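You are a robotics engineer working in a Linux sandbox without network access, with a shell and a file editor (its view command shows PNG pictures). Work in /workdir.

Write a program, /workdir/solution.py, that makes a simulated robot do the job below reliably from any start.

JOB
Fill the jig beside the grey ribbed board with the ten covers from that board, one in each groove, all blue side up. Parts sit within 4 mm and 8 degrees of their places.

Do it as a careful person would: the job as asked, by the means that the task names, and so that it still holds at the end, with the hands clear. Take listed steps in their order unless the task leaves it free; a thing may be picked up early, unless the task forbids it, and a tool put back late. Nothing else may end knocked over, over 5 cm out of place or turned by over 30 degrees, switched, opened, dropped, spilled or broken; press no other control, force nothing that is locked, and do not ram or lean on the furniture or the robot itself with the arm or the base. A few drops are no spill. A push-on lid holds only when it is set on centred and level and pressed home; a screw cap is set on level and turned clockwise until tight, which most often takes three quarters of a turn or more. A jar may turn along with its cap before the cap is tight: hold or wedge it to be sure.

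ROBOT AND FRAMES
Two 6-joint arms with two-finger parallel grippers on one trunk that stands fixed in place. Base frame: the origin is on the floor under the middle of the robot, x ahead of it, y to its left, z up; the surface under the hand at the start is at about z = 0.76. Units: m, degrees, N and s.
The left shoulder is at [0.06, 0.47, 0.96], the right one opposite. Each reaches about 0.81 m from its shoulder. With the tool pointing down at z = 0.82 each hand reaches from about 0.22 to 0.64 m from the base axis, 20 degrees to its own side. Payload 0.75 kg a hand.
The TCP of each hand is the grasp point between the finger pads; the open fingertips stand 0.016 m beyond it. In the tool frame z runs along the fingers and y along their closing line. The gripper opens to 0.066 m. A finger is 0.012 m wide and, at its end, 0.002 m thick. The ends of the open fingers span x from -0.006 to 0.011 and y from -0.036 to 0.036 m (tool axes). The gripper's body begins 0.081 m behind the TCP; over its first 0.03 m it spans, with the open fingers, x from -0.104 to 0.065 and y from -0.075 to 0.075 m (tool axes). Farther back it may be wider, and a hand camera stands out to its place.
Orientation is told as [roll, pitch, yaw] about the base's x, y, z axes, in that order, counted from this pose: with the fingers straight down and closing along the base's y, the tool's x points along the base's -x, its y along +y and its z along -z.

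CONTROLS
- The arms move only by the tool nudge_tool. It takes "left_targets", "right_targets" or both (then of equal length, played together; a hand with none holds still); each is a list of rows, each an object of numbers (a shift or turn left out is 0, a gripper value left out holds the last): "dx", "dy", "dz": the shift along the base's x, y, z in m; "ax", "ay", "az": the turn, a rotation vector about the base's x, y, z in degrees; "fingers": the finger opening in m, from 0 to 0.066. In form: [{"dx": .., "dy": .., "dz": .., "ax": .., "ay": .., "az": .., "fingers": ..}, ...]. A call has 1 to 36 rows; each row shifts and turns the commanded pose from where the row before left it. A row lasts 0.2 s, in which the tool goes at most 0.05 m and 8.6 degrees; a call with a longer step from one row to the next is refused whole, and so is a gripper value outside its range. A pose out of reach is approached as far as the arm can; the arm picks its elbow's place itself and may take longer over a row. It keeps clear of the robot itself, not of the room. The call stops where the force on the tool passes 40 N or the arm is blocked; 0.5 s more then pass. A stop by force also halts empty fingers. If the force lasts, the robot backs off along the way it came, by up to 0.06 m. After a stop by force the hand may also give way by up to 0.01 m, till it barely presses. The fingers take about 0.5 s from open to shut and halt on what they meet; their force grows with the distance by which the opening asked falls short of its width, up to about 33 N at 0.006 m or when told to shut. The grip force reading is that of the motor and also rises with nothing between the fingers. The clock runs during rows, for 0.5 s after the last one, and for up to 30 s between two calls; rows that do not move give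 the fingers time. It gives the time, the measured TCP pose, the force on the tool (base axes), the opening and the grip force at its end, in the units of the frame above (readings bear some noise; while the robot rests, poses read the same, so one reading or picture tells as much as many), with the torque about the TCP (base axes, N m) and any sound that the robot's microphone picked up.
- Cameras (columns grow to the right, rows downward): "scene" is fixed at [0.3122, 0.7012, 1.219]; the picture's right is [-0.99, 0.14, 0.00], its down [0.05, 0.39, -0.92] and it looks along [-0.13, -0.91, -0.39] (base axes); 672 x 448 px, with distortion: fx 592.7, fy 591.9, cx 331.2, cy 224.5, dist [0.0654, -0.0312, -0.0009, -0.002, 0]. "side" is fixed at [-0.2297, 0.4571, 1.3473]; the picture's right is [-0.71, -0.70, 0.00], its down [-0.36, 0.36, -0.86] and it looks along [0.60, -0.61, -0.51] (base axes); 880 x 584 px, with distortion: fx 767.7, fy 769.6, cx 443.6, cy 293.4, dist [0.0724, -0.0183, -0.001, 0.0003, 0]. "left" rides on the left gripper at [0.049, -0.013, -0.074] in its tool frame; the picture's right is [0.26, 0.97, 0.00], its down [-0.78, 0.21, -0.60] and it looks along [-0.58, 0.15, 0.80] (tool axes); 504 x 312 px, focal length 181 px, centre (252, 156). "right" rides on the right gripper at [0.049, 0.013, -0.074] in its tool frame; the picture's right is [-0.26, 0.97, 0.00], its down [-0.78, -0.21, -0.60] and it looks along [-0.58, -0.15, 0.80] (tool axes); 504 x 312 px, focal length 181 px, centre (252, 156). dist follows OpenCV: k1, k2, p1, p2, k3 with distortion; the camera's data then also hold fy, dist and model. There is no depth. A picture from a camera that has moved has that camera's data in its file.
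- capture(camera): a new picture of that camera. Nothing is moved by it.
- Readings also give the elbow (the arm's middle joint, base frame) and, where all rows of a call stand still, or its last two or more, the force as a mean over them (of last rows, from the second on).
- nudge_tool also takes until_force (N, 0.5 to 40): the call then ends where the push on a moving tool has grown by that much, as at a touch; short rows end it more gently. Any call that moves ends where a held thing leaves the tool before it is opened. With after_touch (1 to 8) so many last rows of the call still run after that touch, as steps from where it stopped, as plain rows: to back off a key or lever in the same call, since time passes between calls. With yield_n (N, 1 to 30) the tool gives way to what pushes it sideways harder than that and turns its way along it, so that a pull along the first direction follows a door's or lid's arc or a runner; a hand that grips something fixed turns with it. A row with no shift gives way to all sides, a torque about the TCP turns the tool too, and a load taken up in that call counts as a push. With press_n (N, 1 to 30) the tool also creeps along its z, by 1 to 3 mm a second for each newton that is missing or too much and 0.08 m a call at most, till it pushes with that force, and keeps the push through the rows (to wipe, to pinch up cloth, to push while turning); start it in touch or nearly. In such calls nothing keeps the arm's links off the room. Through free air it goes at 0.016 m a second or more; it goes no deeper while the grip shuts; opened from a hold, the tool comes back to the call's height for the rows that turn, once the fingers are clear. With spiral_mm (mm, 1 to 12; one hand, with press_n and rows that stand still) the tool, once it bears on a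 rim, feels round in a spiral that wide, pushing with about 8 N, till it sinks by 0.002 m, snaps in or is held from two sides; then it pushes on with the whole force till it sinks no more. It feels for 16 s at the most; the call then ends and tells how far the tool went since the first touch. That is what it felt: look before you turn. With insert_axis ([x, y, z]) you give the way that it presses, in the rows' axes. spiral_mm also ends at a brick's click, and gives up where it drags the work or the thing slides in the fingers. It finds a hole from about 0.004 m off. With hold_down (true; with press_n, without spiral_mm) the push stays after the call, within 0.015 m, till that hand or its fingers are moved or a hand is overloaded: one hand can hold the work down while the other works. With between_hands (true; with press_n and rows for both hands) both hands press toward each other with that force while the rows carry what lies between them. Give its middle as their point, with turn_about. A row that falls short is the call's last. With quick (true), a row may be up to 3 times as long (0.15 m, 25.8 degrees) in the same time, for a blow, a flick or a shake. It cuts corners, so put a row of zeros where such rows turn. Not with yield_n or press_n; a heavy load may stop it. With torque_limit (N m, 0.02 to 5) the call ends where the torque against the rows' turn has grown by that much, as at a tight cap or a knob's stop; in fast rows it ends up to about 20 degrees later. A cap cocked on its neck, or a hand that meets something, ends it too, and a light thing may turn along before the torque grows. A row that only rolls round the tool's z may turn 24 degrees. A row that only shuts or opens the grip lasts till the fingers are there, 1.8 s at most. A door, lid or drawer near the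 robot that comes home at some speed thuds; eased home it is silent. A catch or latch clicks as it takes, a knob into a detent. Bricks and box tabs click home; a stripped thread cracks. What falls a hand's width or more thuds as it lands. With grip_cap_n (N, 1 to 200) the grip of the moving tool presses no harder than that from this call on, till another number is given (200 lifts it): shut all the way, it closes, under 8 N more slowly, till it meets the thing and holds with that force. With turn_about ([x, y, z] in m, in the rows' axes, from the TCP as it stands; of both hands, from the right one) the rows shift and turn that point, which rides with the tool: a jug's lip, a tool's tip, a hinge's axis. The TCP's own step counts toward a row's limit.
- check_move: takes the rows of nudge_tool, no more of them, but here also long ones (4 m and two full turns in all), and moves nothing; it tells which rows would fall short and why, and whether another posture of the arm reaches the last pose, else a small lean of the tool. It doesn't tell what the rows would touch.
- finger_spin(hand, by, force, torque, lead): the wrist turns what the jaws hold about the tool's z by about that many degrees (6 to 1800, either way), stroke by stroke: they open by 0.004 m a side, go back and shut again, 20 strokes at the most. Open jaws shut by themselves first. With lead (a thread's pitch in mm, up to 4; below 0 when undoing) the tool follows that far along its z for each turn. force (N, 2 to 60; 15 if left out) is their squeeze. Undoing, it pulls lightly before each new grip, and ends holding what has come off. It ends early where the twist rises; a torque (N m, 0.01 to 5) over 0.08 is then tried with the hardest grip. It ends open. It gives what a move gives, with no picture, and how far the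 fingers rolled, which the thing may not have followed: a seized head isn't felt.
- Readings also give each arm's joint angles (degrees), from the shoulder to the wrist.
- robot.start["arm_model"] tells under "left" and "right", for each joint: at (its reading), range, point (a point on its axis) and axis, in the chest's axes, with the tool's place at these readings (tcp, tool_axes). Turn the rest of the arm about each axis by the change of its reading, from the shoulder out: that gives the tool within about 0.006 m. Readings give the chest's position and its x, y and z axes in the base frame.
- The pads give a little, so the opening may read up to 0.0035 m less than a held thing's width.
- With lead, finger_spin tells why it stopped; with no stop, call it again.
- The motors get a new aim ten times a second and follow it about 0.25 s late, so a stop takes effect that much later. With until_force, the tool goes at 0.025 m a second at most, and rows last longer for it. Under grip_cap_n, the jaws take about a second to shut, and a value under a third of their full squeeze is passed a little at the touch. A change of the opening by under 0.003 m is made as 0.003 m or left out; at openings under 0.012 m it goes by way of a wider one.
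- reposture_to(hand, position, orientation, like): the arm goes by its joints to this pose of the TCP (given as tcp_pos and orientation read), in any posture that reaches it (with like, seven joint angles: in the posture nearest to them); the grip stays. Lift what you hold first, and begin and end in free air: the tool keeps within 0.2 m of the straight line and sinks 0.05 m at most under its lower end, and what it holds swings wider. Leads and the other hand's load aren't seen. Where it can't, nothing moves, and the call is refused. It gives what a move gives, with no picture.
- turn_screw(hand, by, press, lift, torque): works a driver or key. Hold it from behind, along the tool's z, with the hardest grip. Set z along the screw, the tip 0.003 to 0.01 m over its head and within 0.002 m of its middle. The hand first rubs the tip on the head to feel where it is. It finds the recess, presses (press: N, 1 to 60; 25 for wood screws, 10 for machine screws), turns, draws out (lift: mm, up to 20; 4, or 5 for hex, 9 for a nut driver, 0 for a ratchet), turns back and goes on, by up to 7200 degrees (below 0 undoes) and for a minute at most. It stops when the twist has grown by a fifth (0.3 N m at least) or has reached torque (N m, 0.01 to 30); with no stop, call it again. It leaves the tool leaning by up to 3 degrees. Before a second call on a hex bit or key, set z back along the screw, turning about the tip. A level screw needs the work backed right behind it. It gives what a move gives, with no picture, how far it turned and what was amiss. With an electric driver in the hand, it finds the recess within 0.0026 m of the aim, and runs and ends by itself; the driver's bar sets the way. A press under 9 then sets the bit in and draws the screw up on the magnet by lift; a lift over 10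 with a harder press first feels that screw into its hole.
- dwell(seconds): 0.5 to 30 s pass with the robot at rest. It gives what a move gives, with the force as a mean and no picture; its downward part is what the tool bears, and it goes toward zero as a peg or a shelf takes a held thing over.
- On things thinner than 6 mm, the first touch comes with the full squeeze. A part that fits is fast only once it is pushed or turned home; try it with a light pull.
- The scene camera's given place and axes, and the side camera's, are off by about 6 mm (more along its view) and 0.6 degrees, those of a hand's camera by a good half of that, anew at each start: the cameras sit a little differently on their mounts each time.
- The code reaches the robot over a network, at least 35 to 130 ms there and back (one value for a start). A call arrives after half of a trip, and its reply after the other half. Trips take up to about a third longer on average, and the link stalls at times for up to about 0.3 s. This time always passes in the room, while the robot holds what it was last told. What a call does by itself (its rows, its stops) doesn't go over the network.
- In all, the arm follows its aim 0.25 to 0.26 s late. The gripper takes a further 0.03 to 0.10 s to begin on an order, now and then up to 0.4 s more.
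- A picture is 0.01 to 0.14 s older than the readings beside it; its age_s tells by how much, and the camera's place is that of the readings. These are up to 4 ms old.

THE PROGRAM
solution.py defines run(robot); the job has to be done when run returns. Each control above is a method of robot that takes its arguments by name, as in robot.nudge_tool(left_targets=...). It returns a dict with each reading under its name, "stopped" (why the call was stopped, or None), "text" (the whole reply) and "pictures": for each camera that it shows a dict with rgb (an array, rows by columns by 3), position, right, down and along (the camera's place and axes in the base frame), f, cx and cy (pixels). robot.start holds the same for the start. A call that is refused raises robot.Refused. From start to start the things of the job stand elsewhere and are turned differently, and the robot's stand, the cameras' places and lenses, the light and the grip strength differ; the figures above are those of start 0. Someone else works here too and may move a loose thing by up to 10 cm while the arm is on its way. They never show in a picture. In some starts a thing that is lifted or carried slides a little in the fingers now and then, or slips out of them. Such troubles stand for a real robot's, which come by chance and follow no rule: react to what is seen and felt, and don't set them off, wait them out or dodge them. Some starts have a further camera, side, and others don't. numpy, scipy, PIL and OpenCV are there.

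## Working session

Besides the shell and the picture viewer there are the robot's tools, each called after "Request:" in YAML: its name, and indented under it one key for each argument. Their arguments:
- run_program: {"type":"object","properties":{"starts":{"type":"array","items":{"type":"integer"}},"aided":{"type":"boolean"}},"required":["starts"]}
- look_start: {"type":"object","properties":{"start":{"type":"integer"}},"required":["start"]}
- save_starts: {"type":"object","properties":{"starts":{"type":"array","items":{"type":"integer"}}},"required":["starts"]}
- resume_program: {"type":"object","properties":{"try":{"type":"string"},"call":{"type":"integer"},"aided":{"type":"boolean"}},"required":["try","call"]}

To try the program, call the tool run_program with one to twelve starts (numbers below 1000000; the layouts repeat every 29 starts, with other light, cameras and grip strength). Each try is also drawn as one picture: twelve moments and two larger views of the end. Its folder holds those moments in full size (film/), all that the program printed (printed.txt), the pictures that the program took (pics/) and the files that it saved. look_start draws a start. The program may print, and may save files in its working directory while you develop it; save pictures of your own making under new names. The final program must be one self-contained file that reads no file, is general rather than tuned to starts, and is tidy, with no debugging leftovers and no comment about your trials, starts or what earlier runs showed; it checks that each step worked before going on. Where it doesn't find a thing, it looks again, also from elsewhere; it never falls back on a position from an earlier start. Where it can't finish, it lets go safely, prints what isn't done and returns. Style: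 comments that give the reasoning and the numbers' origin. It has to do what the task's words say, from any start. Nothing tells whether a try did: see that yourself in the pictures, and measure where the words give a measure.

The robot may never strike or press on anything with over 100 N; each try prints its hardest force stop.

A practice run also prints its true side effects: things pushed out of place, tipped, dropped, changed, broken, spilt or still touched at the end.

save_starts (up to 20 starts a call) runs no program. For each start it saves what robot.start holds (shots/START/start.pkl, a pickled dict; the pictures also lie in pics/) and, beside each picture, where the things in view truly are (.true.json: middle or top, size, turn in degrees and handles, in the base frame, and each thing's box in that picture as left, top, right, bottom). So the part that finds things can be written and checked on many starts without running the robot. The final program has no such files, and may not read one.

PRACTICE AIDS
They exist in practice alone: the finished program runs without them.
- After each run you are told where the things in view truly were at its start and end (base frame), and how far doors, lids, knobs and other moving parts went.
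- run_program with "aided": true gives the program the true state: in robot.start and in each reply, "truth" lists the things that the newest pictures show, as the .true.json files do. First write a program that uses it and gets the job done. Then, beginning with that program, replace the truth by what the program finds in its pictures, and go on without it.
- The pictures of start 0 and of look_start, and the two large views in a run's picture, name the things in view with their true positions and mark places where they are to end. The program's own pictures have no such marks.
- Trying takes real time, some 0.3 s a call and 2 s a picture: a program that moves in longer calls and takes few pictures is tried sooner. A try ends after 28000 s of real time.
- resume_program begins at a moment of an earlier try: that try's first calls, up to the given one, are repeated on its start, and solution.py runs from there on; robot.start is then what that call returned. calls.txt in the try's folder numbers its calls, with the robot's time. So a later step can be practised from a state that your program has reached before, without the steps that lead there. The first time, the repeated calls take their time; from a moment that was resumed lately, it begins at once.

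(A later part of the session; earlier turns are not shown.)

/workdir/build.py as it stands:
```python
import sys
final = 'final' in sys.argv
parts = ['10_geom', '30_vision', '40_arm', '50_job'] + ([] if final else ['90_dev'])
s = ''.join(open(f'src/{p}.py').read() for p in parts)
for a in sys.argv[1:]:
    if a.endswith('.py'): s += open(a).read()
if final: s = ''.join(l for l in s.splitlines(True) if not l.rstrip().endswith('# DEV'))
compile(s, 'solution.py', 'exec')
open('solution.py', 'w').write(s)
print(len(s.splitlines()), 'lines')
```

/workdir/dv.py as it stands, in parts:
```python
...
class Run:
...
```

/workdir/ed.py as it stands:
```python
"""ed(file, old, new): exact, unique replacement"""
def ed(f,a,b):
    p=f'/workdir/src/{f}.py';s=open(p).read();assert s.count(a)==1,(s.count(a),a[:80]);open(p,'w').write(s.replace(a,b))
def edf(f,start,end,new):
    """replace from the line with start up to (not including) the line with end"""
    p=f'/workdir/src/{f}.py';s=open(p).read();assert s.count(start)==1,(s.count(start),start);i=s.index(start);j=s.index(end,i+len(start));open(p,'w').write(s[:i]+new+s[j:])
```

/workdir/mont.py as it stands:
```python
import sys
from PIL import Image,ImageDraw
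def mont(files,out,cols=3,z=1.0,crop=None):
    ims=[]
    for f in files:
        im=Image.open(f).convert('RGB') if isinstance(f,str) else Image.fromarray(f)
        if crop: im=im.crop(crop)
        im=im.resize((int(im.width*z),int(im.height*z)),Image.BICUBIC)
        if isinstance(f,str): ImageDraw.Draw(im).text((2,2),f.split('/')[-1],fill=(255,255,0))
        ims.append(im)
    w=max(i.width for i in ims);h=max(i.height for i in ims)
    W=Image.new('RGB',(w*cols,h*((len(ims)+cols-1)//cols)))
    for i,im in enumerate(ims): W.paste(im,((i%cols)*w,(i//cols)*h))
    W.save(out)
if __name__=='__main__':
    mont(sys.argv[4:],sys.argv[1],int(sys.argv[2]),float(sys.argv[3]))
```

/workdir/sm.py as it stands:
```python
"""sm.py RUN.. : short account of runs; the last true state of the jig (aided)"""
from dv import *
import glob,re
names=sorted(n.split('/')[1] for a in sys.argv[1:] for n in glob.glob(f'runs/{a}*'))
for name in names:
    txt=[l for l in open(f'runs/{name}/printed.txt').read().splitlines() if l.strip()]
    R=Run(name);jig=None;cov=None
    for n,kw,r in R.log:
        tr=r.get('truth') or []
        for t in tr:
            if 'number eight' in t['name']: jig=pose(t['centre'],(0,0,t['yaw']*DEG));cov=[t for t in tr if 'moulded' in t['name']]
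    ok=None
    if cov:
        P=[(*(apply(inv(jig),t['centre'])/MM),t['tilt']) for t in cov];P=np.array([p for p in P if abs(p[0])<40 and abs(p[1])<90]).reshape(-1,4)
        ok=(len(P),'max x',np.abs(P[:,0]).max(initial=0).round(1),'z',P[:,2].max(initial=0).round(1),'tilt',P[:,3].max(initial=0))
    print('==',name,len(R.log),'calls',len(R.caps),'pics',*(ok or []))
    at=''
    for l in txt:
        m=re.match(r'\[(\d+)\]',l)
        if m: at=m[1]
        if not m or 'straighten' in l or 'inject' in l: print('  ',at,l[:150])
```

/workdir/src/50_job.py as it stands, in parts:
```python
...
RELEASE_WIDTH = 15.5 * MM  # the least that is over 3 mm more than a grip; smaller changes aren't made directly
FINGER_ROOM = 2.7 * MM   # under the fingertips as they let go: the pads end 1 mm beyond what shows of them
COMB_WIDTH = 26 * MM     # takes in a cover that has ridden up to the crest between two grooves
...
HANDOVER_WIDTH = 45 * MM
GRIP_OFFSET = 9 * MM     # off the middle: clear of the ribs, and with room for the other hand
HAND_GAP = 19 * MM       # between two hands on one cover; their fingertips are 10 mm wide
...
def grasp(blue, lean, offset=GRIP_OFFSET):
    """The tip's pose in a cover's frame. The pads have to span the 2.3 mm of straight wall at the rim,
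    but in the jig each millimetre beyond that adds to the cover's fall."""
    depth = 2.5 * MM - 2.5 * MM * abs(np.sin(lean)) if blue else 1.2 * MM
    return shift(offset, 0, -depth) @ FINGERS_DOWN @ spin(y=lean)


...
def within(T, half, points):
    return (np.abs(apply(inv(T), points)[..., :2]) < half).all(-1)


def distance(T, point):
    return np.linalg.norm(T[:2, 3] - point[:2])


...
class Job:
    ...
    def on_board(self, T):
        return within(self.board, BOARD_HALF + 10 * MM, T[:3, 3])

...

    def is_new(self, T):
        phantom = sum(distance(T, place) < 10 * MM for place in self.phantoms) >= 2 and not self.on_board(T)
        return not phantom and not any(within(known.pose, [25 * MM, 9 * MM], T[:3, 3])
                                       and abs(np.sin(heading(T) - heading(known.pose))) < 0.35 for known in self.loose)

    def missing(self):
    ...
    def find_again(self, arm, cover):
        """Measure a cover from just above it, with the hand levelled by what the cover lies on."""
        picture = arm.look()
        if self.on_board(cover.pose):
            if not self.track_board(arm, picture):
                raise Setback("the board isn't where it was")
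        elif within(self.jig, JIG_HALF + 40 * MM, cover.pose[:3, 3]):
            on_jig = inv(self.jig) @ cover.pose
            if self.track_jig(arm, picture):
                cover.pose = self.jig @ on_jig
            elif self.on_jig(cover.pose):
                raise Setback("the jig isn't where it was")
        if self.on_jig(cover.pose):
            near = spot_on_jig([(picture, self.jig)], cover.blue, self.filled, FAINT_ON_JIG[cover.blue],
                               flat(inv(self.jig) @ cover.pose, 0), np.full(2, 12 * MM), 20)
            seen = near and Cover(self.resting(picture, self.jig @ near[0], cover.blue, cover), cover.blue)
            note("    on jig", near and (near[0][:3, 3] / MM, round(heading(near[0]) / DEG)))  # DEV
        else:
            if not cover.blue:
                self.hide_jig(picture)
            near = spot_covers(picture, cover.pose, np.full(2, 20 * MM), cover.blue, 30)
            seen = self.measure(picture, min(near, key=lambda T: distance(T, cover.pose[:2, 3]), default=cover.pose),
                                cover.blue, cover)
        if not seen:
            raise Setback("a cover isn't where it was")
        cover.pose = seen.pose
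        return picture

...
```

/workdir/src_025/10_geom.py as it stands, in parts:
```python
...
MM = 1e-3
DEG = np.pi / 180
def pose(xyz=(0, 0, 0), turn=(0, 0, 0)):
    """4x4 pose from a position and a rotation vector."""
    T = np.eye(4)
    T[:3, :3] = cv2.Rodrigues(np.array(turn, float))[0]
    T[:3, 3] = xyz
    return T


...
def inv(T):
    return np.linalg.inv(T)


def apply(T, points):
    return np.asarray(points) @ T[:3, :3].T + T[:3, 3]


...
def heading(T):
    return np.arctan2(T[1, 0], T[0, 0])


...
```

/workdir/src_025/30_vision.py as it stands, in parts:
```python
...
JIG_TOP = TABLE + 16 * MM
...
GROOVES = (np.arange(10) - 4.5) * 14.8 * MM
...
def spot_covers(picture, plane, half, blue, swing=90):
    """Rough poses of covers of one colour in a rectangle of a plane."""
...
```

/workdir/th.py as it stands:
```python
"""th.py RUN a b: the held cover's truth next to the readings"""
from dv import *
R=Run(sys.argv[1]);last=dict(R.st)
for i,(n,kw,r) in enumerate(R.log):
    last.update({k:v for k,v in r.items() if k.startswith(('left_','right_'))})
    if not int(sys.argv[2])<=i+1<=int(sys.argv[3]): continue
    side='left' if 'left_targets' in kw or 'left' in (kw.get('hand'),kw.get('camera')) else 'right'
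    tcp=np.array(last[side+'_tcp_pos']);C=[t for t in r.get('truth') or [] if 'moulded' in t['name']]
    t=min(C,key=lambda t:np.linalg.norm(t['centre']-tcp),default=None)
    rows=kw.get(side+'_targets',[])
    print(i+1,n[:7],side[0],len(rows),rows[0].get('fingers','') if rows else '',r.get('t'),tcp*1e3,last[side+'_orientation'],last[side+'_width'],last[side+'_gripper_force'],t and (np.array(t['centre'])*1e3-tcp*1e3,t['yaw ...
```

```bash
cd /workdir && grep -v "^$" runs/025_start16/printed.txt | sed -n '245,269p;516,549p' | grep -v band | cut -c1-200;  python3 th.py 025_start16 125 137 | cut -c1-220; python3 th.py 025_start16 262 276 | cut -c1-220
```

```text
[125]   shut 0.012 [ 0.9 -0.7 -0.1]
[127]   picture 30 right
[127]    held [-0.7  0.2  0.3 -0.1  0.8 -0.4] tip in cover [ 8.9 -0.1 -1.7] 34 1.0 [0.3 0.2 0.9 1.  2.5 0.5]
[127] fill right 1 1
[130]   picture 31 right
[130]    held [-0.8  0.1  0.7 -0.1  1.1 -0.3] tip in cover [ 8.9 -0.1 -2.1] 34 0.97 [0.3 0.2 0.9 1.  2.6 0.5]
[130]    level 202 0.98 turn [-0.4 -0.4] rise 1.3 tilt [ 0.1 -0.1] lift 2.1 doubt [0.7 0.4]
[130]   jig [ 351.2 -103.9  776. ] 7.0
[130]   miss [ 4.7  4.8 29.  -0.4 -0.8  0.3] fall 5.8
[131]    settle 0 [ 1.7 -1.3 -0.5]
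[132]    settle 1 [ 0.1  1.  -0.7]
[133]    settle 2 [ 0.4 -0.7  0.2]
[134]   picture 32 right
[134]    held [-1.1  0.1  0.4 -0.1  0.4 -0.2] tip in cover [ 9.2 -0.1 -1.9] 34 0.97 [0.3 0.2 0.9 1.  2.5 0.5]
[134]    level 165 0.83 turn [-0.2 -0.1] rise 0.8 tilt [-0.1 -0.1] lift 2.9 doubt [0.5 0.3]
[134]   jig [ 350.8 -103.1  776. ] 7.1
[134]   miss [ 0.8 -0.2  0.5 -0.2  0.8 -0.1] fall 5.7
[137]   picture 33 right
[137]    level 208 0.75 turn [ 0.  -0.1] rise -0.4 tilt [-0.1 -0.2] lift 2.6 doubt [0.4 0.2]
[137]   jig [ 351.  -103.9  776. ] 7.0
[137]     roll 1 [ 1.3  0.   0.1  6.4  0.  -0. ] 3.1 47 0.98
[262]   shut 0.012 [-0.   0.2 -0. ]
[264]   picture 63 right
[264]    held [ 0.3  0.1 -0.   0.   1.   0.1] tip in cover [ 8.8 -0.1 -2.3] 33 1.0 [0.2 0.2 0.9 1.  1.8 0.5]
[264] fill right 0 1
[267]   picture 64 right
[267]    held [ 1.  -0.1 -1.4  0.2 -4.7  0. ] tip in cover [ 8.   0.  -1.7] 21 0.64 [0.3 0.2 1.  1.  2.4 0.5]
[267]    level 207 0.99 turn [-0.8 -0.9] rise 1.7 tilt [ 0.2 -0.5] lift 1.4 doubt [0.7 0.3]
[267]   jig [ 346.1 -113.5  776. ] 1.7
[267]   miss [ 3.1  1.  27.  -1.2  4.7 -0.4] fall 4.7
[268]    settle 0 [-0.9  0.8  0.1]
[269]   picture 65 right
[269]    held [-0.7 -0.   1.  -0.1  3.9  0.2] tip in cover [ 8.8  0.  -2.1] 32 0.97 [0.2 0.2 0.9 1.  1.9 0.5]
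[269]    level 175 0.95 turn [0.  0.1] rise 0.6 tilt [ 0.3 -0.4] lift 2.0 doubt [0.6 0.2]
[269]   jig [ 345.9 -112.7  776. ] 1.7
[269]   miss [ 0.2 -1.6  1.3  0.1 -3.6  0.2] fall 4.8
[270]    settle 0 [-0.4  0.9  0.5]
[271]    settle 1 [ 0.4 -1.4 -0. ]
[272]    settle 2 [-0.1 -0.1  0.3]
[273]   picture 66 right
[273]    held [-0.7  0.1  0.9 -0.1  4.3  0.2] tip in cover [ 8.8 -0.1 -1.9] 32 0.97 [0.2 0.2 0.9 1.  1.9 0.5]
[273]    level 177 0.98 turn [-0.1  0. ] rise -0.0 tilt [ 0.1 -0.4] lift 2.0 doubt [0.4 0.2]
[273]   jig [ 345.4 -112.8  776. ] 1.7
[273]   miss [ 0.5  0.2 -0.2 -0.3 -0.4  0.2] fall 4.6
[276]   picture 67 right
[276]    level 245 0.82 turn [-0.  -0.1] rise -0.1 tilt [ 0.1 -0.4] lift 1.8 doubt [0.4 0.2]
[276]   jig [ 346.1 -113.4  776. ] 1.7
[276]     roll 0 [ 0.7 -0.   0.1  3.6  0.1  0.6] 3.1 46 0.94
[276]     roll 1 [ 0.  0.  0.  0.  0. -0.] 15.0 0 0.0
Setback: a cover may not lie level in its groove.
125 nudge_t r 3 0.0 334.4 [319.   60.7 788.5] [0.1, 14.3, -85.9] 0.012 33.4 (array([ -1. ,  17.3, -14.5]), -88.0, 1) 
126 nudge_t r 4  335.9 [317.9  59.1 807.4] [-0.3, 13.9, -85.8] 0.012 33.4 (array([ -1.9,  16.9, -14.4]), -88.0, 1) 
127 capture r 0  None [317.9  59.1 807.4] [-0.3, 13.9, -85.8] 0.012 33.4 (array([ -0.9,  17.9, -14.4]), -88.0, 1) 
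128 nudge_t r 36  343.9 [338.5 -91.8 834.3] [-11.4, 0.7, 114.7] 0.012 32.7 (array([  6.5,  -7.2, -18.3]), 116.0, 20) 
129 nudge_t r 24  349.4 [ 345.8 -151.7  823.2] [0.5, 14.4, -172.3] 0.012 33.1 (array([ 14.2,   3.7, -15.2]), -175.0, 1) 
130 capture r 0  None [ 345.8 -151.7  823.2] [0.5, 14.4, -172.3] 0.012 33.1 (array([ 14.2,   3.7, -15.2]), -175.0, 1) 
131 nudge_t r 12  352.9 [ 343.3 -155.6  795.3] [-0.1, 13.8, -172.5] 0.012 33.3 (array([ 13.7,   3.6, -15.3]), -175.0, 2) 
132 nudge_t r 13  356.2 [ 342.2 -158.1  795.1] [0.2, 13.5, -172.6] 0.012 33.5 (array([ 13.8,   3.1, -16.1]), -175.0, 2) 
133 nudge_t r 13  359.5 [ 342.5 -156.3  794.3] [0.1, 13.5, -172.8] 0.012 32.9 (array([ 14.5,   3.3, -15.3]), -175.0, 2) 
134 capture r 0  None [ 342.5 -156.3  794.3] [0.1, 13.5, -172.8] 0.012 32.9 (array([ 14.5,   3.3, -15.3]), -175.0, 2) 
135 nudge_t r 3 0.0155 361.3 [ 342.3 -156.3  794.2] [0.1, 13.5, -172.8] 0.016 0.2 (array([ 14.7,   3.3, -18.2]), -175.0, 0) 
136 nudge_t r 4  362.7 [ 341.4 -156.8  818.1] [0.1, 13.4, -172.9] 0.016 0.1 (array([ 15.6,   3.8, -42.1]), -175.0, 0) 
137 capture r 0  None [ 341.4 -156.8  818.1] [0.1, 13.4, -172.9] 0.016 0.1 (array([ 15.6,   3.8, -42.1]), -175.0, 0) 
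262 nudge_t r 3 0.0 716.0 [ 269.5 -119.4  779.3] [-0.5, -1.1, -46.3] 0.012 32.7 (array([ -8.5,  10.4, -16.3]), -49.0, 7) 
263 nudge_t r 4  717.4 [ 269.2 -120.3  803.2] [-0.9, -1.3, -46.4] 0.012 33.5 (array([ -8.2,  10.3, -16.2]), -49.0, 6) 
264 capture r 0  None [ 269.2 -120.3  803.2] [-0.9, -1.3, -46.4] 0.012 33.5 (array([ -8.2,  10.3, -15.2]), -49.0, 6) 
265 nudge_t r 36  725.4 [ 325.1 -165.3  834.2] [1.5, 0.7, 137.6] 0.012 33.0 (array([  6.9,  -6.7, -16.2]), 135.0, 7) 
266 nudge_t r 20  730.0 [ 340.6 -178.8  823.3] [1.3, -0.4, -178.7] 0.012 33.2 (array([ 10.4,   1.8, -15.3]), 179.0, 7) 
267 capture r 0  None [ 340.6 -178.8  823.3] [1.3, -0.4, -178.7] 0.012 33.2 (array([ 10.4,   1.8, -15.3]), 179.0, 7) 
268 nudge_t r 13  733.6 [ 335.2 -181.2  795.2] [0.1, 4.1, -178.3] 0.012 33.0 (array([ 11.8,   1.2, -15.2]), 179.0, 8) 
269 capture r 0  None [ 335.2 -181.2  795.2] [0.1, 4.1, -178.3] 0.012 33.0 (array([ 11.8,   1.2, -15.2]), 179.0, 8) 
270 nudge_t r 13  737.5 [ 335.6 -180.5  794.3] [0.4, 0.5, -178.4] 0.012 33.2 (array([ 10.4,   1.5, -15.3]), 179.0, 7) 
271 nudge_t r 13  740.7 [ 336.3 -178.2  794.8] [0.0, 0.4, -178.3] 0.012 33.3 (array([ 10.7,   1.2, -15.8]), 179.0, 6) 
272 nudge_t r 13  743.9 [ 335.8 -179.4  794.5] [0.4, 0.5, -178.4] 0.012 33.4 (array([ 11.2,   1.4, -15.5]), 179.0, 7) 
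273 capture r 0  None [ 335.8 -179.4  794.5] [0.4, 0.5, -178.4] 0.012 33.4 (array([ 11.2,   1.4, -15.5]), 179.0, 7) 
274 nudge_t r 3 0.0155 745.7 [ 336.3 -179.3  794.4] [0.1, 0.4, -178.5] 0.016 0.0 (array([ 10.7,   1.3, -18.4]), -180.0, 0) 
275 nudge_t r 4  747.1 [ 337.  -179.8  818.1] [0.3, 0.4, -178.5] 0.016 0.0 (array([ 10. ,   1.8, -42.1]), -180.0, 0) 
276 capture r 0  None [ 337.  -179.8  818.1] [0.3, 0.4, -178.5] 0.016 0.0 (array([ 10. ,   1.8, -42.1]), -180.0, 0) 
```

```bash
cd /workdir && cat > m25.py <<'E'
"""believed vs true fall at each release, and what came of it"""
from dv import *
import glob,re
def covers(r):
    tr=r.get('truth') or [];J=[t for t in tr if 'number eight' in t['name']]
    if not J: return None
    jig=pose((*J[0]['centre'][:2],JIG_TOP),(0,0,J[0]['yaw']*DEG))
    return np.array([(*(apply(inv(jig),t['centre'])/MM),t['tilt']) for t in tr if 'moulded' in t['name']]).reshape(-1,4)
ALL=[]
for d in sorted(sum([glob.glob(f'runs/{a}*') for a in sys.argv[1:]],[])):
    try: R=Run(d[5:])
    except Exception: continue
    ev={}
    for l in open(d+'/printed.txt'):
        m=re.match(r'\[(\d+)\]   miss \[([^\]]*)\] fall (\S+)',l)
        if m: ev[int(m[1])]=(np.array(m[2].split(),float),float(m[3]))
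    out={'left':[],'right':[]}
    for i,(miss,fall) in ev.items():
        if i+2>=len(R.log): continue
        n,kw,r=R.log[i];side='left' if 'left_targets' in kw else 'right'
        if kw.get(side+'_targets',[{}])[0].get('fingers')!=RELEASE_WIDTH: continue
        A,B=covers(R.log[i-1][2]),covers(R.log[i+2][2])
        if A is None or B is None: continue
        h=A[(np.abs(A[:,0])<8)&(np.abs(A[:,1])<75)&(A[:,2]>1.5)&(A[:,2]<12)]
        if len(h)!=1: continue
        h=h[0];g=np.abs(GROOVES/MM-h[1]).argmin()
        def tilt(C,g):
            c=C[(np.abs(C[:,0])<6)&(np.abs(C[:,1]-GROOVES[g]/MM)<5)&(np.abs(C[:,2])<2.5)];return c[0,3] if len(c) else -1
        nb=[(tilt(A,k),tilt(B,k)) for k in (g-1,g+1) if 0<=k<10 and tilt(A,k)>=0]
        dist=any(abs(a-b)>3 for a,b in nb);own=tilt(B,g)
        out[side].append(f"{fall+miss[2]:.1f}/{h[2]:.0f}"+(f"[{own:.0f}]" if own!=0 else '')+('N' if dist else ''))
        ALL.append((fall+miss[2],h[2],h[1]-GROOVES[g]/MM,own,dist,len(nb)))
    if out['left'] or out['right']: print(d[5:],'L',*out['left'],' R',*out['right'])
ALL=np.array(ALL,float);print(len(ALL),'bias',(ALL[:,1]-ALL[:,0]).mean(),(ALL[:,1]-ALL[:,0]).std())
for z in range(2,10):
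    a=ALL[ALL[:,1].round()==z]
    if len(a): print(z,len(a),'own bad',((a[:,3]>3)|(a[:,3]<0)).sum(),'own gone',(a[:,3]<0).sum(),'neighbour',a[:,4].sum(),'of',(a[:,5]>0).sum())
for y in np.arange(0,3,.5):
    a=ALL[(np.abs(ALL[:,2])>=y)&(np.abs(ALL[:,2])<y+.5)]
    if len(a): print('y',y,len(a),'own bad',((a[:,3]>3)|(a[:,3]<0)).sum(),'neighbour',a[:,4].sum())
E
python3 m25.py 019 02
```

```text
021_start10 L  R 3.4/2
021_start13 L  R 4.0/4 6.2/6
021_start21 L  R 5.0/5 7.2/6
021_start27 L  R 4.8/4
021_start35 L  R 3.8/3 5.2/4
021_start6 L  R 4.8/4 6.2/5
023_start1 L  R 4.1/3 6.2/5 7.6/8 7.3/6 6.7/6 6.4/4 6.2/5 5.4/5 5.2/3
023_start11 L 6.7/3 7.1/6  R 4.3/4 6.7/6 5.9/5 6.1/7 6.4/9 6.1/5
023_start14 L 8.2/7 7.1/6  R 5.5/5 6.0/5 7.0/7 7.2/7 4.0/6 6.6/7
023_start16 L 2.5/3 6.4/4 5.9/3  R 5.8/5 6.5/6 5.9/6
023_start3 L  R 3.1/5 6.2/7 6.9/6 6.7/7 6.6/6 6.8/7[12] 8.0/9 6.7/5 4.5/5 5.8/6
023_start5 L  R 5.8/6 5.7/6 5.6/4 5.2/5 5.6/6 5.3/5 6.2/7 7.0/7 6.0/6
024_start12 L 4.1/4 4.7/4 4.4/4 5.8/5 6.0/5 4.6/5  R 4.9/8 7.7/6
024_start2 L  R 3.9/3 6.4/5 6.7/6 4.3/2 6.8/6 6.4/5 6.5/5 7.2/6 5.6/4
024_start27 L  R 5.4/5 5.4/7 3.5/8 6.0/8 4.5/5 5.0/6 6.0/5 6.3/5
024_start42 L  R 3.8/4 7.1/6 7.0/6 6.1/6 6.5/5 8.3/7 5.7/4
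025_start16 L 5.1/2  R 3.7/4 6.2/3 4.4/3
025_start20 L  R 4.7/4 6.3/6 6.6/5 6.5/6 6.4/5 5.7/4 6.6/6 5.3/6 7.5/5
025_start27 L  R 4.4/4 6.8/6 6.9/5 5.8/7 7.5/6 7.8/7 6.4/5 5.1/3 7.0/7 6.8/6
025_start8 L  R 4.0/3 5.7/6 4.3/2 6.3/7 3.5/6 5.9/6 5.1/5 8.8/8 5.6/4 5.6/4
026_start14 L 7.7/7 8.6/8 6.4/6 6.7/6[19] 6.6/6[13]  R 5.5/5 6.1/5 5.9/5 6.6/6 6.0/8
026_start27 L  R 4.3/4 7.1/5 6.3/6 6.2/7 7.8/7 8.0/7 5.3/4 5.4/4 6.5/6 7.3/6
026_start5 L  R 6.0/8 6.3/6 5.4/5 6.3/6 5.5/5 6.5/7 5.7/6 4.9/4 5.2/6 7.1/7
026_start8 L  R 3.8/4 5.6/6 3.1/2 5.2/4 6.3/6 6.2/6 5.7/5 5.6/4 7.3/7 6.8/6
165 bias -0.5212121212121164 1.1567869754279498
2 5 own bad 0 own gone 0 neighbour 0.0 of 0
3 11 own bad 0 own gone 0 neighbour 0.0 of 6
4 27 own bad 0 own gone 0 neighbour 0.0 of 16
5 39 own bad 0 own gone 0 neighbour 0.0 of 34
6 50 own bad 2 own gone 0 neighbour 0.0 of 49
7 23 own bad 1 own gone 0 neighbour 0.0 of 23
8 8 own bad 0 own gone 0 neighbour 0.0 of 7
9 2 own bad 0 own gone 0 neighbour 0.0 of 2
y 0.0 79 own bad 1 neighbour 0.0
y 0.5 56 own bad 2 neighbour 0.0
y 1.0 21 own bad 0 neighbour 0.0
y 1.5 7 own bad 0 neighbour 0.0
y 2.0 2 own bad 0 neighbour 0.0
```

```bash
cd /workdir && sed -i 's/dist=any(abs(a-b)>3 for a,b in nb)/dist=any(abs(a-b)>3 or b<0 for a,b in nb)/' m25.py && python3 m25.py 019 02 | tail -14 && python3 - <<'E'
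from ed import *
ed('50_job','''    def is_new(self, T):
        phantom = sum(distance(T, place) < 10 * MM for place in self.phantoms) >= 2 and not self.on_board(T)
        return not phantom and not any(within(known.pose, [25 * MM, 9 * MM], T[:3, 3])
                                       and abs(np.sin(heading(T) - heading(known.pose))) < 0.35 for known in self.loose)
''','''    def is_known(self, T, without=None):
        return any(within(known.pose, [25 * MM, 9 * MM], T[:3, 3]) and abs(np.sin(heading(T) - heading(known.pose))) < 0.35
                   for known in self.loose if known is not without)

    def is_new(self, T):
        phantom = sum(distance(T, place) < 10 * MM for place in self.phantoms) >= 2 and not self.on_board(T)
        return not (phantom or self.is_known(T))
''')
ed('50_job','''            near = spot_covers(picture, cover.pose, np.full(2, 20 * MM), cover.blue, 30)
''','''            near = [T for T in spot_covers(picture, cover.pose, np.full(2, 20 * MM), cover.blue, 30)
                    if not self.is_known(T, cover)]
''')
ed('50_job','FINGER_ROOM = 2.7 * MM ','FINGER_ROOM = 3.7 * MM ')
ed('50_job','depth = 2.5 * MM - 2.5 * MM * abs(np.sin(lean)) if blue else 1.2 * MM','depth = GRIP_DEPTH - 2.5 * MM * abs(np.sin(lean)) if blue else 1.2 * MM')
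ed('50_job','GRIP_OFFSET = 9 * MM ','GRIP_DEPTH = 3.3 * MM    # below a blue face; at about 1 mm the closing fingers roll the cover over\nGRIP_OFFSET = 9 * MM ')
E
cat > x14.py <<'E'
FINGER_ROOM, GRIP_DEPTH = 4.7 * MM, 3.6 * MM
E
python3 build.py x14.py
```

```text
165 bias -0.5212121212121164 1.1567869754279498
2 5 own bad 0 own gone 0 neighbour 0.0 of 0
3 11 own bad 0 own gone 0 neighbour 2.0 of 6
4 27 own bad 0 own gone 0 neighbour 0.0 of 16
5 39 own bad 0 own gone 0 neighbour 0.0 of 34
6 50 own bad 2 own gone 0 neighbour 0.0 of 49
7 23 own bad 1 own gone 0 neighbour 0.0 of 23
8 8 own bad 0 own gone 0 neighbour 0.0 of 7
9 2 own bad 0 own gone 0 neighbour 0.0 of 2
y 0.0 79 own bad 1 neighbour 1.0
y 0.5 56 own bad 2 neighbour 1.0
y 1.0 21 own bad 0 neighbour 0.0
y 1.5 7 own bad 0 neighbour 0.0
y 2.0 2 own bad 0 neighbour 0.0
1664 lines
```

Request:
run_program:
  starts: [16,20,3,12]
  aided: true

```text
start 16: the program ran to its end; ended at 3391 s after 1215 calls; force stops 0; side effects: none; picture: runs/028_start16/film.png
truly, at the start (base frame, m): grooved jig number eight middle [0.351, -0.101, 0.768], turned -175.0 degrees; moulded cover middle [0.322, 0.153, 0.773], turned -89.0 degrees; moulded cover middle [0.319, 0.078, 0.773], turned -88.0 degrees; moulded cover middle [0.361, 0.151, 0.773], turned -95.0 degrees; moulded cover middle [0.358, 0.075, 0.773], turned -91.0 degrees; moulded cover middle [0.4, 0.151, 0.773], turned -91.0 degrees; moulded cover middle [0.396, 0.072, 0.773], turned -88.0 degrees; moulded cover middle [0.439, 0.149, 0.773], turned -94.0 degrees; moulded cover middle [0.435, 0.07, 0.773], turned -86.0 degrees; moulded cover middle [0.478, 0.145, 0.773], turned -99.0 degrees; moulded cover middle [0.474,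 0.068, 0.773], turned -98.0 degrees; ribbed board middle [0.398, 0.112, 0.765], turned -93.0 degrees; roller wheel middle [0.56, 0.05, 0.775], turned to 0.4 degrees (shut 0.0, open 360.0); hand roller middle [0.56, 0.112, 0.772], turned -90.0 degrees; press lever middle [0.659, -0.17, 1.078], turned to -0.0 degrees (shut 0.0, open 80.0); press ram middle [0.67, -0.13, 0.875], slid to 0.0 (shut 0.0, open 0.028)
truly, at the end (base frame, m): grooved jig number eight middle [0.351, -0.101, 0.768], turned -175.0 degrees; moulded cover middle [0.357, -0.167, 0.776], turned -175.0 degrees; moulded cover middle [0.356, -0.153, 0.776], turned -175.0 degrees; moulded cover middle [0.346, -0.035, 0.776], turned 4.0 degrees; moulded cover middle [0.051, 0.223, 0.048], turned -125.0 degrees; moulded cover middle [0.347, -0.049, 0.776], turned 4.0 degrees; moulded cover middle [0.356, -0.137, 0.776], turned -175.0 degrees; moulded cover middle [0.353, -0.093, 0.776], turned 5.0 degrees; moulded cover middle [0.348, -0.064, 0.776], turned 4.0 degrees; moulded cover middle [0.354, -0.123, 0.776], turned 5.0 degrees; moulded cover middle [0.352, -0.108, 0.776], turned -175.0 degrees; plastic cover middle [0.548, 0.33, 0.776], turned -90.0 degrees; plastic cover middle [0.563, 0.331, 0.776], turned -90.0 degrees; plastic cover middle [0.578, 0.33, 0.776], turned -90.0 degrees; plastic cover middle [0.593, 0.33, 0.776], turned -90.0 degrees; ribbed board middle [0.4, 0.113, 0.765], turned -93.0 degrees
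truly, parts that move: roller wheel turns from 0 (shut) to 360 (open) degrees: 0.4 at the start, 0.4 to 0.4 on the way, 0.4 at the end; press lever turns from 0 (shut) to 80 (open) degrees: -0 at the start, -0 to -0 on the way, -0 at the end; press ram slides from 0 (shut) to 28 (open) mm: 0 at the start, 0 to 0 on the way, 0 at the end; clear key slides from 0 (shut) to 2 (open) mm: -0 at the start, -0 to -0 on the way, -0 at the end; plus-one key slides from 0 (shut) to 2 (open) mm: -0 at the start, -0 to -0 on the way, -0 at the end

start 20: the program ran to its end; ended at 759 s after 333 calls; force stops 0; side effects: none; picture: runs/028_start20/film.png
truly, at the start (base frame, m): grooved jig number eight middle [0.341, -0.199, 0.768], turned -76.0 degrees; moulded cover middle [0.267, 0.011, 0.773], turned -90.0 degrees; moulded cover middle [0.262, -0.064, 0.773], turned -89.0 degrees; moulded cover middle [0.306, 0.009, 0.773], turned -95.0 degrees; moulded cover middle [0.301, -0.068, 0.773], turned -92.0 degrees; moulded cover middle [0.345, 0.009, 0.773], turned -92.0 degrees; moulded cover middle [0.34, -0.071, 0.773], turned -88.0 degrees; moulded cover middle [0.384, 0.007, 0.773], turned -94.0 degrees; moulded cover middle [0.379, -0.072, 0.773], turned -87.0 degrees; moulded cover middle [0.422, 0.002, 0.773], turned -99.0 degrees; moulded cover middle [0.418, -0.075, 0.773], turned -98.0 degrees; ribbed board middle [0.342, -0.031, 0.765], turned -93.0 degrees; press lever middle [0.609, -0.27, 1.078], turned to -0.0 degrees (shut 0.0, open 80.0); hand roller middle [0.51, 0.012, 0.772], turned -90.0 degrees; roller wheel middle [0.51, -0.05, 0.775], turned to 0.4 degrees (shut 0.0, open 360.0); press ram middle [0.62, -0.23, 0.875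], slid to 0.0 (shut 0.0, open 0.028)
truly, at the end (base frame, m): grooved jig number eight middle [0.341, -0.199, 0.768], turned -76.0 degrees; moulded cover middle [0.32, -0.204, 0.776], turned -76.0 degrees; moulded cover middle [0.277, -0.216, 0.776], turned -75.0 degrees; moulded cover middle [0.348, -0.197, 0.776], turned -75.0 degrees; moulded cover middle [0.406, -0.183, 0.776], turned 105.0 degrees; moulded cover middle [0.363, -0.194, 0.776], turned -75.0 degrees; moulded cover middle [0.291, -0.212, 0.776], turned -76.0 degrees; moulded cover middle [0.392, -0.186, 0.776], turned -76.0 degrees; moulded cover middle [0.306, -0.208, 0.776], turned -76.0 degrees; moulded cover middle [0.377, -0.19, 0.776], turned -75.0 degrees; moulded cover middle [0.334, -0.201, 0.776], turned -76.0 degrees; press lever middle [0.609, -0.27, 1.078], turned to -0.0 degrees (shut 0.0, open 80.0); plastic cover middle [0.499, 0.394, 0.776], turned -94.0 degrees; plastic cover middle [0.513, 0.392, 0.776], turned -94.0 degrees; plastic cover middle [0.528, 0.391, 0.776], turned -94.0 degrees; plastic cover middle [0.543, 0.393, 0.776], turned -94.0 degrees
truly, parts that move: press lever turns from 0 (shut) to 80 (open) degrees: -0 at the start, -0 to -0 on the way, -0 at the end; roller wheel turns from 0 (shut) to 360 (open) degrees: 0.4 at the start, 0.4 to 0.4 on the way, 0.4 at the end; press ram slides from 0 (shut) to 28 (open) mm: 0 at the start, 0 to 0 on the way, 0 at the end; clear key slides from 0 (shut) to 2 (open) mm: -0 at the start, -0 to -0 on the way, -0 at the end; plus-one key slides from 0 (shut) to 2 (open) mm: -0 at the start, -0 to -0 on the way, -0 at the end

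start 3: the program ran to its end; ended at 794 s after 335 calls; force stops 0; side effects: none; picture: runs/028_start3/film.png
truly, at the start (base frame, m): grooved jig number eight middle [0.369, -0.178, 0.768], turned 84.0 degrees; moulded cover middle [0.283, 0.142, 0.773], turned -94.0 degrees; moulded cover middle [0.273, 0.068, 0.773], turned -93.0 degrees; moulded cover middle [0.321, 0.138, 0.773], turned -100.0 degrees; moulded cover middle [0.311, 0.062, 0.773], turned -96.0 degrees; moulded cover middle [0.36, 0.134, 0.773], turned -96.0 degrees; moulded cover middle [0.35, 0.056, 0.773], turned -92.0 degrees; moulded cover middle [0.399, 0.129, 0.773], turned -98.0 degrees; moulded cover middle [0.389, 0.051, 0.773], turned -91.0 degrees; moulded cover middle [0.437, 0.122, 0.773], turned -104.0 degrees; moulded cover middle [0.427, 0.045, 0.773], turned -102.0 degrees; ribbed board middle [0.355, 0.095, 0.765], turned -98.0 degrees; press lever middle [0.609, -0.22, 1.078], turned to -0.0 degrees (shut 0.0, open 80.0); hand roller middle [0.51, 0.062, 0.772], turned -90.0 degrees; plastic cover middle [0.498, 0.28, 0.776], turned -90.0 degrees; roller wheel middle [0.51, 0.0, 0.775], turned to 0.4 degrees (shut 0.0, open 360.0)
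truly, at the end (base frame, m): grooved jig number eight middle [0.369, -0.178, 0.768], turned 84.0 degrees; moulded cover middle [0.362, -0.178, 0.776], turned -95.0 degrees; moulded cover middle [0.303, -0.172, 0.776], turned -96.0 degrees; moulded cover middle [0.391, -0.181, 0.776], turned -96.0 degrees; moulded cover middle [0.421, -0.183, 0.776], turned -96.0 degrees; moulded cover middle [0.376, -0.179, 0.776], turned -96.0 degrees; moulded cover middle [0.317, -0.172, 0.776], turned -96.0 degrees; moulded cover middle [0.435, -0.184, 0.776], turned -95.0 degrees; moulded cover middle [0.332, -0.173, 0.776], turned -96.0 degrees; moulded cover middle [0.406, -0.182, 0.776], turned -95.0 degrees; moulded cover middle [0.347, -0.176, 0.776], turned -95.0 degrees; plastic cover middle [0.498, 0.28, 0.776], turned -90.0 degrees; press lever middle [0.609, -0.22, 1.078], turned to -0.0 degrees (shut 0.0, open 80.0); plastic cover middle [0.513, 0.281, 0.776], turned -90.0 degrees; plastic cover middle [0.528, 0.28, 0.776], turned -90.0 degrees; plastic cover middle [0.543, 0.28, 0.776], turned -90.0 degrees
truly, parts that move: press lever turns from 0 (shut) to 80 (open) degrees: -0 at the start, -0 to -0 on the way, -0 at the end; roller wheel turns from 0 (shut) to 360 (open) degrees: 0.4 at the start, 0.4 to 0.4 on the way, 0.4 at the end; press ram slides from 0 (shut) to 28 (open) mm: 0 at the start, 0 to 0 on the way, 0 at the end; clear key slides from 0 (shut) to 2 (open) mm: -0 at the start, -0 to -0 on the way, -0 at the end; plus-one key slides from 0 (shut) to 2 (open) mm: -0 at the start, -0 to -0 on the way, -0 at the end

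start 12: the program ran to its end; ended at 1448 s after 587 calls; force stops 0; side effects: none; picture: runs/028_start12/film.png
truly, at the start (base frame, m): grooved jig number eight middle [0.408, -0.017, 0.768], turned -99.0 degrees; moulded cover middle [0.306, 0.238, 0.773], turned -88.0 degrees; moulded cover middle [0.303, 0.163, 0.773], turned -88.0 degrees; moulded cover middle [0.345, 0.237, 0.773], turned -94.0 degrees; moulded cover middle [0.342, 0.16, 0.773], turned -91.0 degrees; moulded cover middle [0.384, 0.237, 0.773], turned -90.0 degrees; moulded cover middle [0.381, 0.158, 0.773], turned -87.0 degrees; moulded cover middle [0.423, 0.236, 0.773], turned -93.0 degrees; moulded cover middle [0.42, 0.157, 0.773], turned -85.0 degrees; moulded cover middle [0.462, 0.232, 0.773], turned -98.0 degrees; moulded cover middle [0.459, 0.155, 0.773], turned -97.0 degrees; ribbed board middle [0.383, 0.198, 0.765], turned -92.0 degrees; roller wheel middle [0.56, 0.1, 0.775], turned to 0.4 degrees (shut 0.0, open 360.0); plastic cover middle [0.548, 0.38, 0.776], turned -90.0 degrees; plastic cover middle [0.563, 0.381, 0.776], turned -90.0 degrees; plastic cover middle [0.578, 0.38, 0.776], turned -90.0 degrees
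truly, at the end (base frame, m): grooved jig number eight middle [0.408, -0.017, 0.768], turned -99.0 degrees; moulded cover middle [0.357, -0.008, 0.776], turned -99.0 degrees; moulded cover middle [0.371, -0.011, 0.776], turned -99.0 degrees; moulded cover middle [0.342, -0.007, 0.776], turned -99.0 degrees; moulded cover middle [0.475, -0.024, 0.776], turned -99.0 degrees; moulded cover middle [0.387, -0.012, 0.776], turned -100.0 degrees; moulded cover middle [0.402, -0.013, 0.776], turned -99.0 degrees; moulded cover middle [0.459, -0.024, 0.776], turned -99.0 degrees; moulded cover middle [0.416, -0.017, 0.776], turned -99.0 degrees; moulded cover middle [0.43, -0.018, 0.776], turned -99.0 degrees; moulded cover middle [0.445, -0.024, 0.776], turned -99.0 degrees; ribbed board middle [0.383, 0.198, 0.765], turned -92.0 degrees; plastic cover middle [0.548, 0.38, 0.776], turned -90.0 degrees; plastic cover middle [0.563, 0.381, 0.776], turned -90.0 degrees; plastic cover middle [0.578, 0.38, 0.776], turned -90.0 degrees; plastic cover middle [0.593, 0.38, 0.776], turned -90.0 degrees
truly, parts that move: roller wheel turns from 0 (shut) to 360 (open) degrees: 0.4 at the start, 0.4 to 0.4 on the way, 0.4 at the end; clear key slides from 0 (shut) to 2 (open) mm: -0 at the start, -0 to -0 on the way, -0 at the end; press lever turns from 0 (shut) to 80 (open) degrees: -0 at the start, -0 to -0 on the way, -0 at the end; press ram slides from 0 (shut) to 28 (open) mm: 0 at the start, 0 to 0 on the way, 0 at the end; plus-one key slides from 0 (shut) to 2 (open) mm: -0 at the start, -0 to -0 on the way, -0 at the end
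```

```bash
cd /workdir; python3 m25.py 028; sed -i "s/'straighten' in l/('] press ' in l and 'True' in l)/" sm.py; python3 sm.py 028; grep -h "  pressed" runs/028_start{16,20,3,12}/printed.txt | sed 's/.*pressed//' | tr '\n' ' '; echo; grep -h shut runs/028_*/printed.txt | awk '{print $3}' | sort | uniq -c; python3 m4.py 028
```

```text
028_start12 L 7.2/7 9.0/9 8.5/8 7.8/7 8.6/9  R 7.1/8 8.9/10[23] 8.0/10[29] 8.2/8
028_start16 L 7.7/5 9.4/7 9.6/8  R 6.2/10 8.9/7 9.2/8 7.8/8 9.2/8 8.6/10[17]
028_start20 L  R 8.0/8 7.7/8 8.9/8 9.2/9 8.1/8 7.3/8 9.0/7 7.2/9 7.8/6 8.5/6
028_start3 L  R 7.6/8 9.6/9 8.7/8 10.1/10 11.5/11 10.6/10 9.7/10 8.0/7 8.6/9 8.4/9
38 bias -0.24736842105262438 1.3056026723127294
5 1 own bad 0 own gone 0 neighbour 0.0 of 0
6 2 own bad 0 own gone 0 neighbour 0.0 of 2
7 6 own bad 0 own gone 0 neighbour 0.0 of 5
8 14 own bad 0 own gone 0 neighbour 0.0 of 12
9 7 own bad 0 own gone 0 neighbour 0.0 of 7
y 0.0 19 own bad 1 neighbour 0.0
y 0.5 12 own bad 1 neighbour 0.0
y 1.0 6 own bad 1 neighbour 0.0
y 1.5 1 own bad 0 neighbour 0.0
== 028_start12 587 calls 156 pics 10 max x 3.6 z 8.0 tilt 0.0
   19 Setback: the left hand has lost its cover.
   210 Setback: a cover may not lie level in its groove.
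   224 [224] press 3 True
   269 Setback: something is in the way over a groove.
   289 [289] press 3 True
   336 Setback: a cover may not lie level in its groove.
   350 [350] press 2 True
   411 Setback: the right hand has lost its cover.
   426 [426] press 0 True
   586 All ten covers lie in the jig, blue side up.
   586 cpu 64.134189353
== 028_start16 1215 calls 357 pics 9 max x 2.7 z 8.0 tilt 0.0
   17 Setback: the left hand has lost its cover.
   45 Setback: the right hand has lost its cover.
   208 Setback: the right hand has lost its cover.
   318 Setback: the left hand has lost its cover.
   365 Setback: a cover isn't where it was.
   407 Setback: a cover isn't where it was.
   449 Setback: a cover isn't where it was.
   492 Setback: a cover isn't where it was.
   536 Setback: a cover isn't where it was.
   579 Setback: the left hand has lost its cover.
   626 Setback: a cover isn't where it was.
   690 Setback: the right hand has lost its cover.
   731 Setback: a cover may not lie level in its groove.
   755 Setback: a cover isn't where it was.
   772 [772] press 5 True
   810 Setback: the fingers don't close on a cover.
   844 Setback: the fingers don't close on a cover.
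   878 Setback: the fingers don't close on a cover.
   903 Setback: the left hand has lost its cover.
   952 Setback: a cover isn't where it was.
   992 Setback: a cover isn't where it was.
   1013 Setback: a cover isn't where it was.
   1034 Setback: a cover isn't where it was.
   1055 Setback: a cover isn't where it was.
   1076 Setback: a cover isn't where it was.
   1097 Setback: a cover isn't where it was.
   1118 Setback: a cover isn't where it was.
   1139 Setback: a cover isn't where it was.
   1167 Setback: a cover isn't where it was.
   1188 Setback: a cover isn't where it was.
   1209 Setback: a cover isn't where it was.
   1209 Not done: groove 7 has no cover with its blue side up.
   1209 cpu 195.975542874
== 028_start20 333 calls 97 pics 10 max x 1.0 z 8.0 tilt 0.0
   332 All ten covers lie in the jig, blue side up.
   332 cpu 33.737314205
== 028_start3 335 calls 97 pics 10 max x 1.1 z 8.0 tilt 0.0
   334 All ten covers lie in the jig, blue side up.
   334 cpu 34.91727274
 [-0.1  1.1 -0.5] 7.2  [ 0.5 -0.7 -0.5] 7.8  [-0.1  0.3 -0.3] 7.7  [-0.1 -0.2 -0.2] 7.3  [ 0.1 -0.1 -0.3] 8.6  [-0.2  0.3 -0. ] 7.3  [ 2.1  0.5 -0.3] 8.5  [ 0.8  1.4 -0.5] 7.2  [ 0.2  1.3 -1. ] 8.2  [ 1.1  0.8 -0.9] 8.4  [-0.8  0.2 -0.6] 8.8  [-0.6 -0.6 -0.8] 7.4  [ 0.2 -0.2 -0.5] 8.8  [-1.6 -0.9 -0.3] 7.6  [-1.6 -1.2 -0.4] 9.0  [-1.2  0.1 -0.5] 8.0  [-0.8 -0.6 -0.5] 7.8  [-1.5 -0.4 -0.6] 7.8  [-1.6 -1.2 -0.8] 7.7  [-1.1 -0.3 -0.6] 7.4  [-1.3 -0.8 -0.7] 8.8  [-2.4  0.1 -0.2] 8.2  [-1.   0.7 -0.5] 8.2  [-0.4  0.  -0.4] 8.2  [-1.2  0.3 -0.2] 8.2  [-1.9  0.7  0.1] 7.4  [-0.5  0.3 -0.3] 9.0  [-0.2  1.5 -0.5] 7.8  [-0.4  0.8 -0.4] 7.8  [-1.2  0.3 -0.1] 7.4  [-1.6 -0.2 -0.3] 9.0  [-1.4  0.3 -0.6] 7.4  [ 1.4  1.  -0.4] 7.0  [ 1.3  0.5 -0.2] 8.2  [ 0.5 -0.5 -0.4] 8.2 
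      5 0.0
      1 0.004
      1 0.0113
      7 0.0116
      8 0.0117
      8 0.0118
     17 0.0119
     12 0.012
      7 0.0121
      1 0.0176
028_start12 20 down 0.058 ('jig', array([ 30., -16.,   3.]), -86, 0)
028_start16 19 down 0.083 ('jig', array([ 13., -64.,   1.]), 3, 3)
028_start16 46 down 0.054 ('jig', array([  5., -46.,   2.]), -15, 12)
028_start16 904 down 0.052 ('mat', [0.051, 0.223, 0.048], 0)
```

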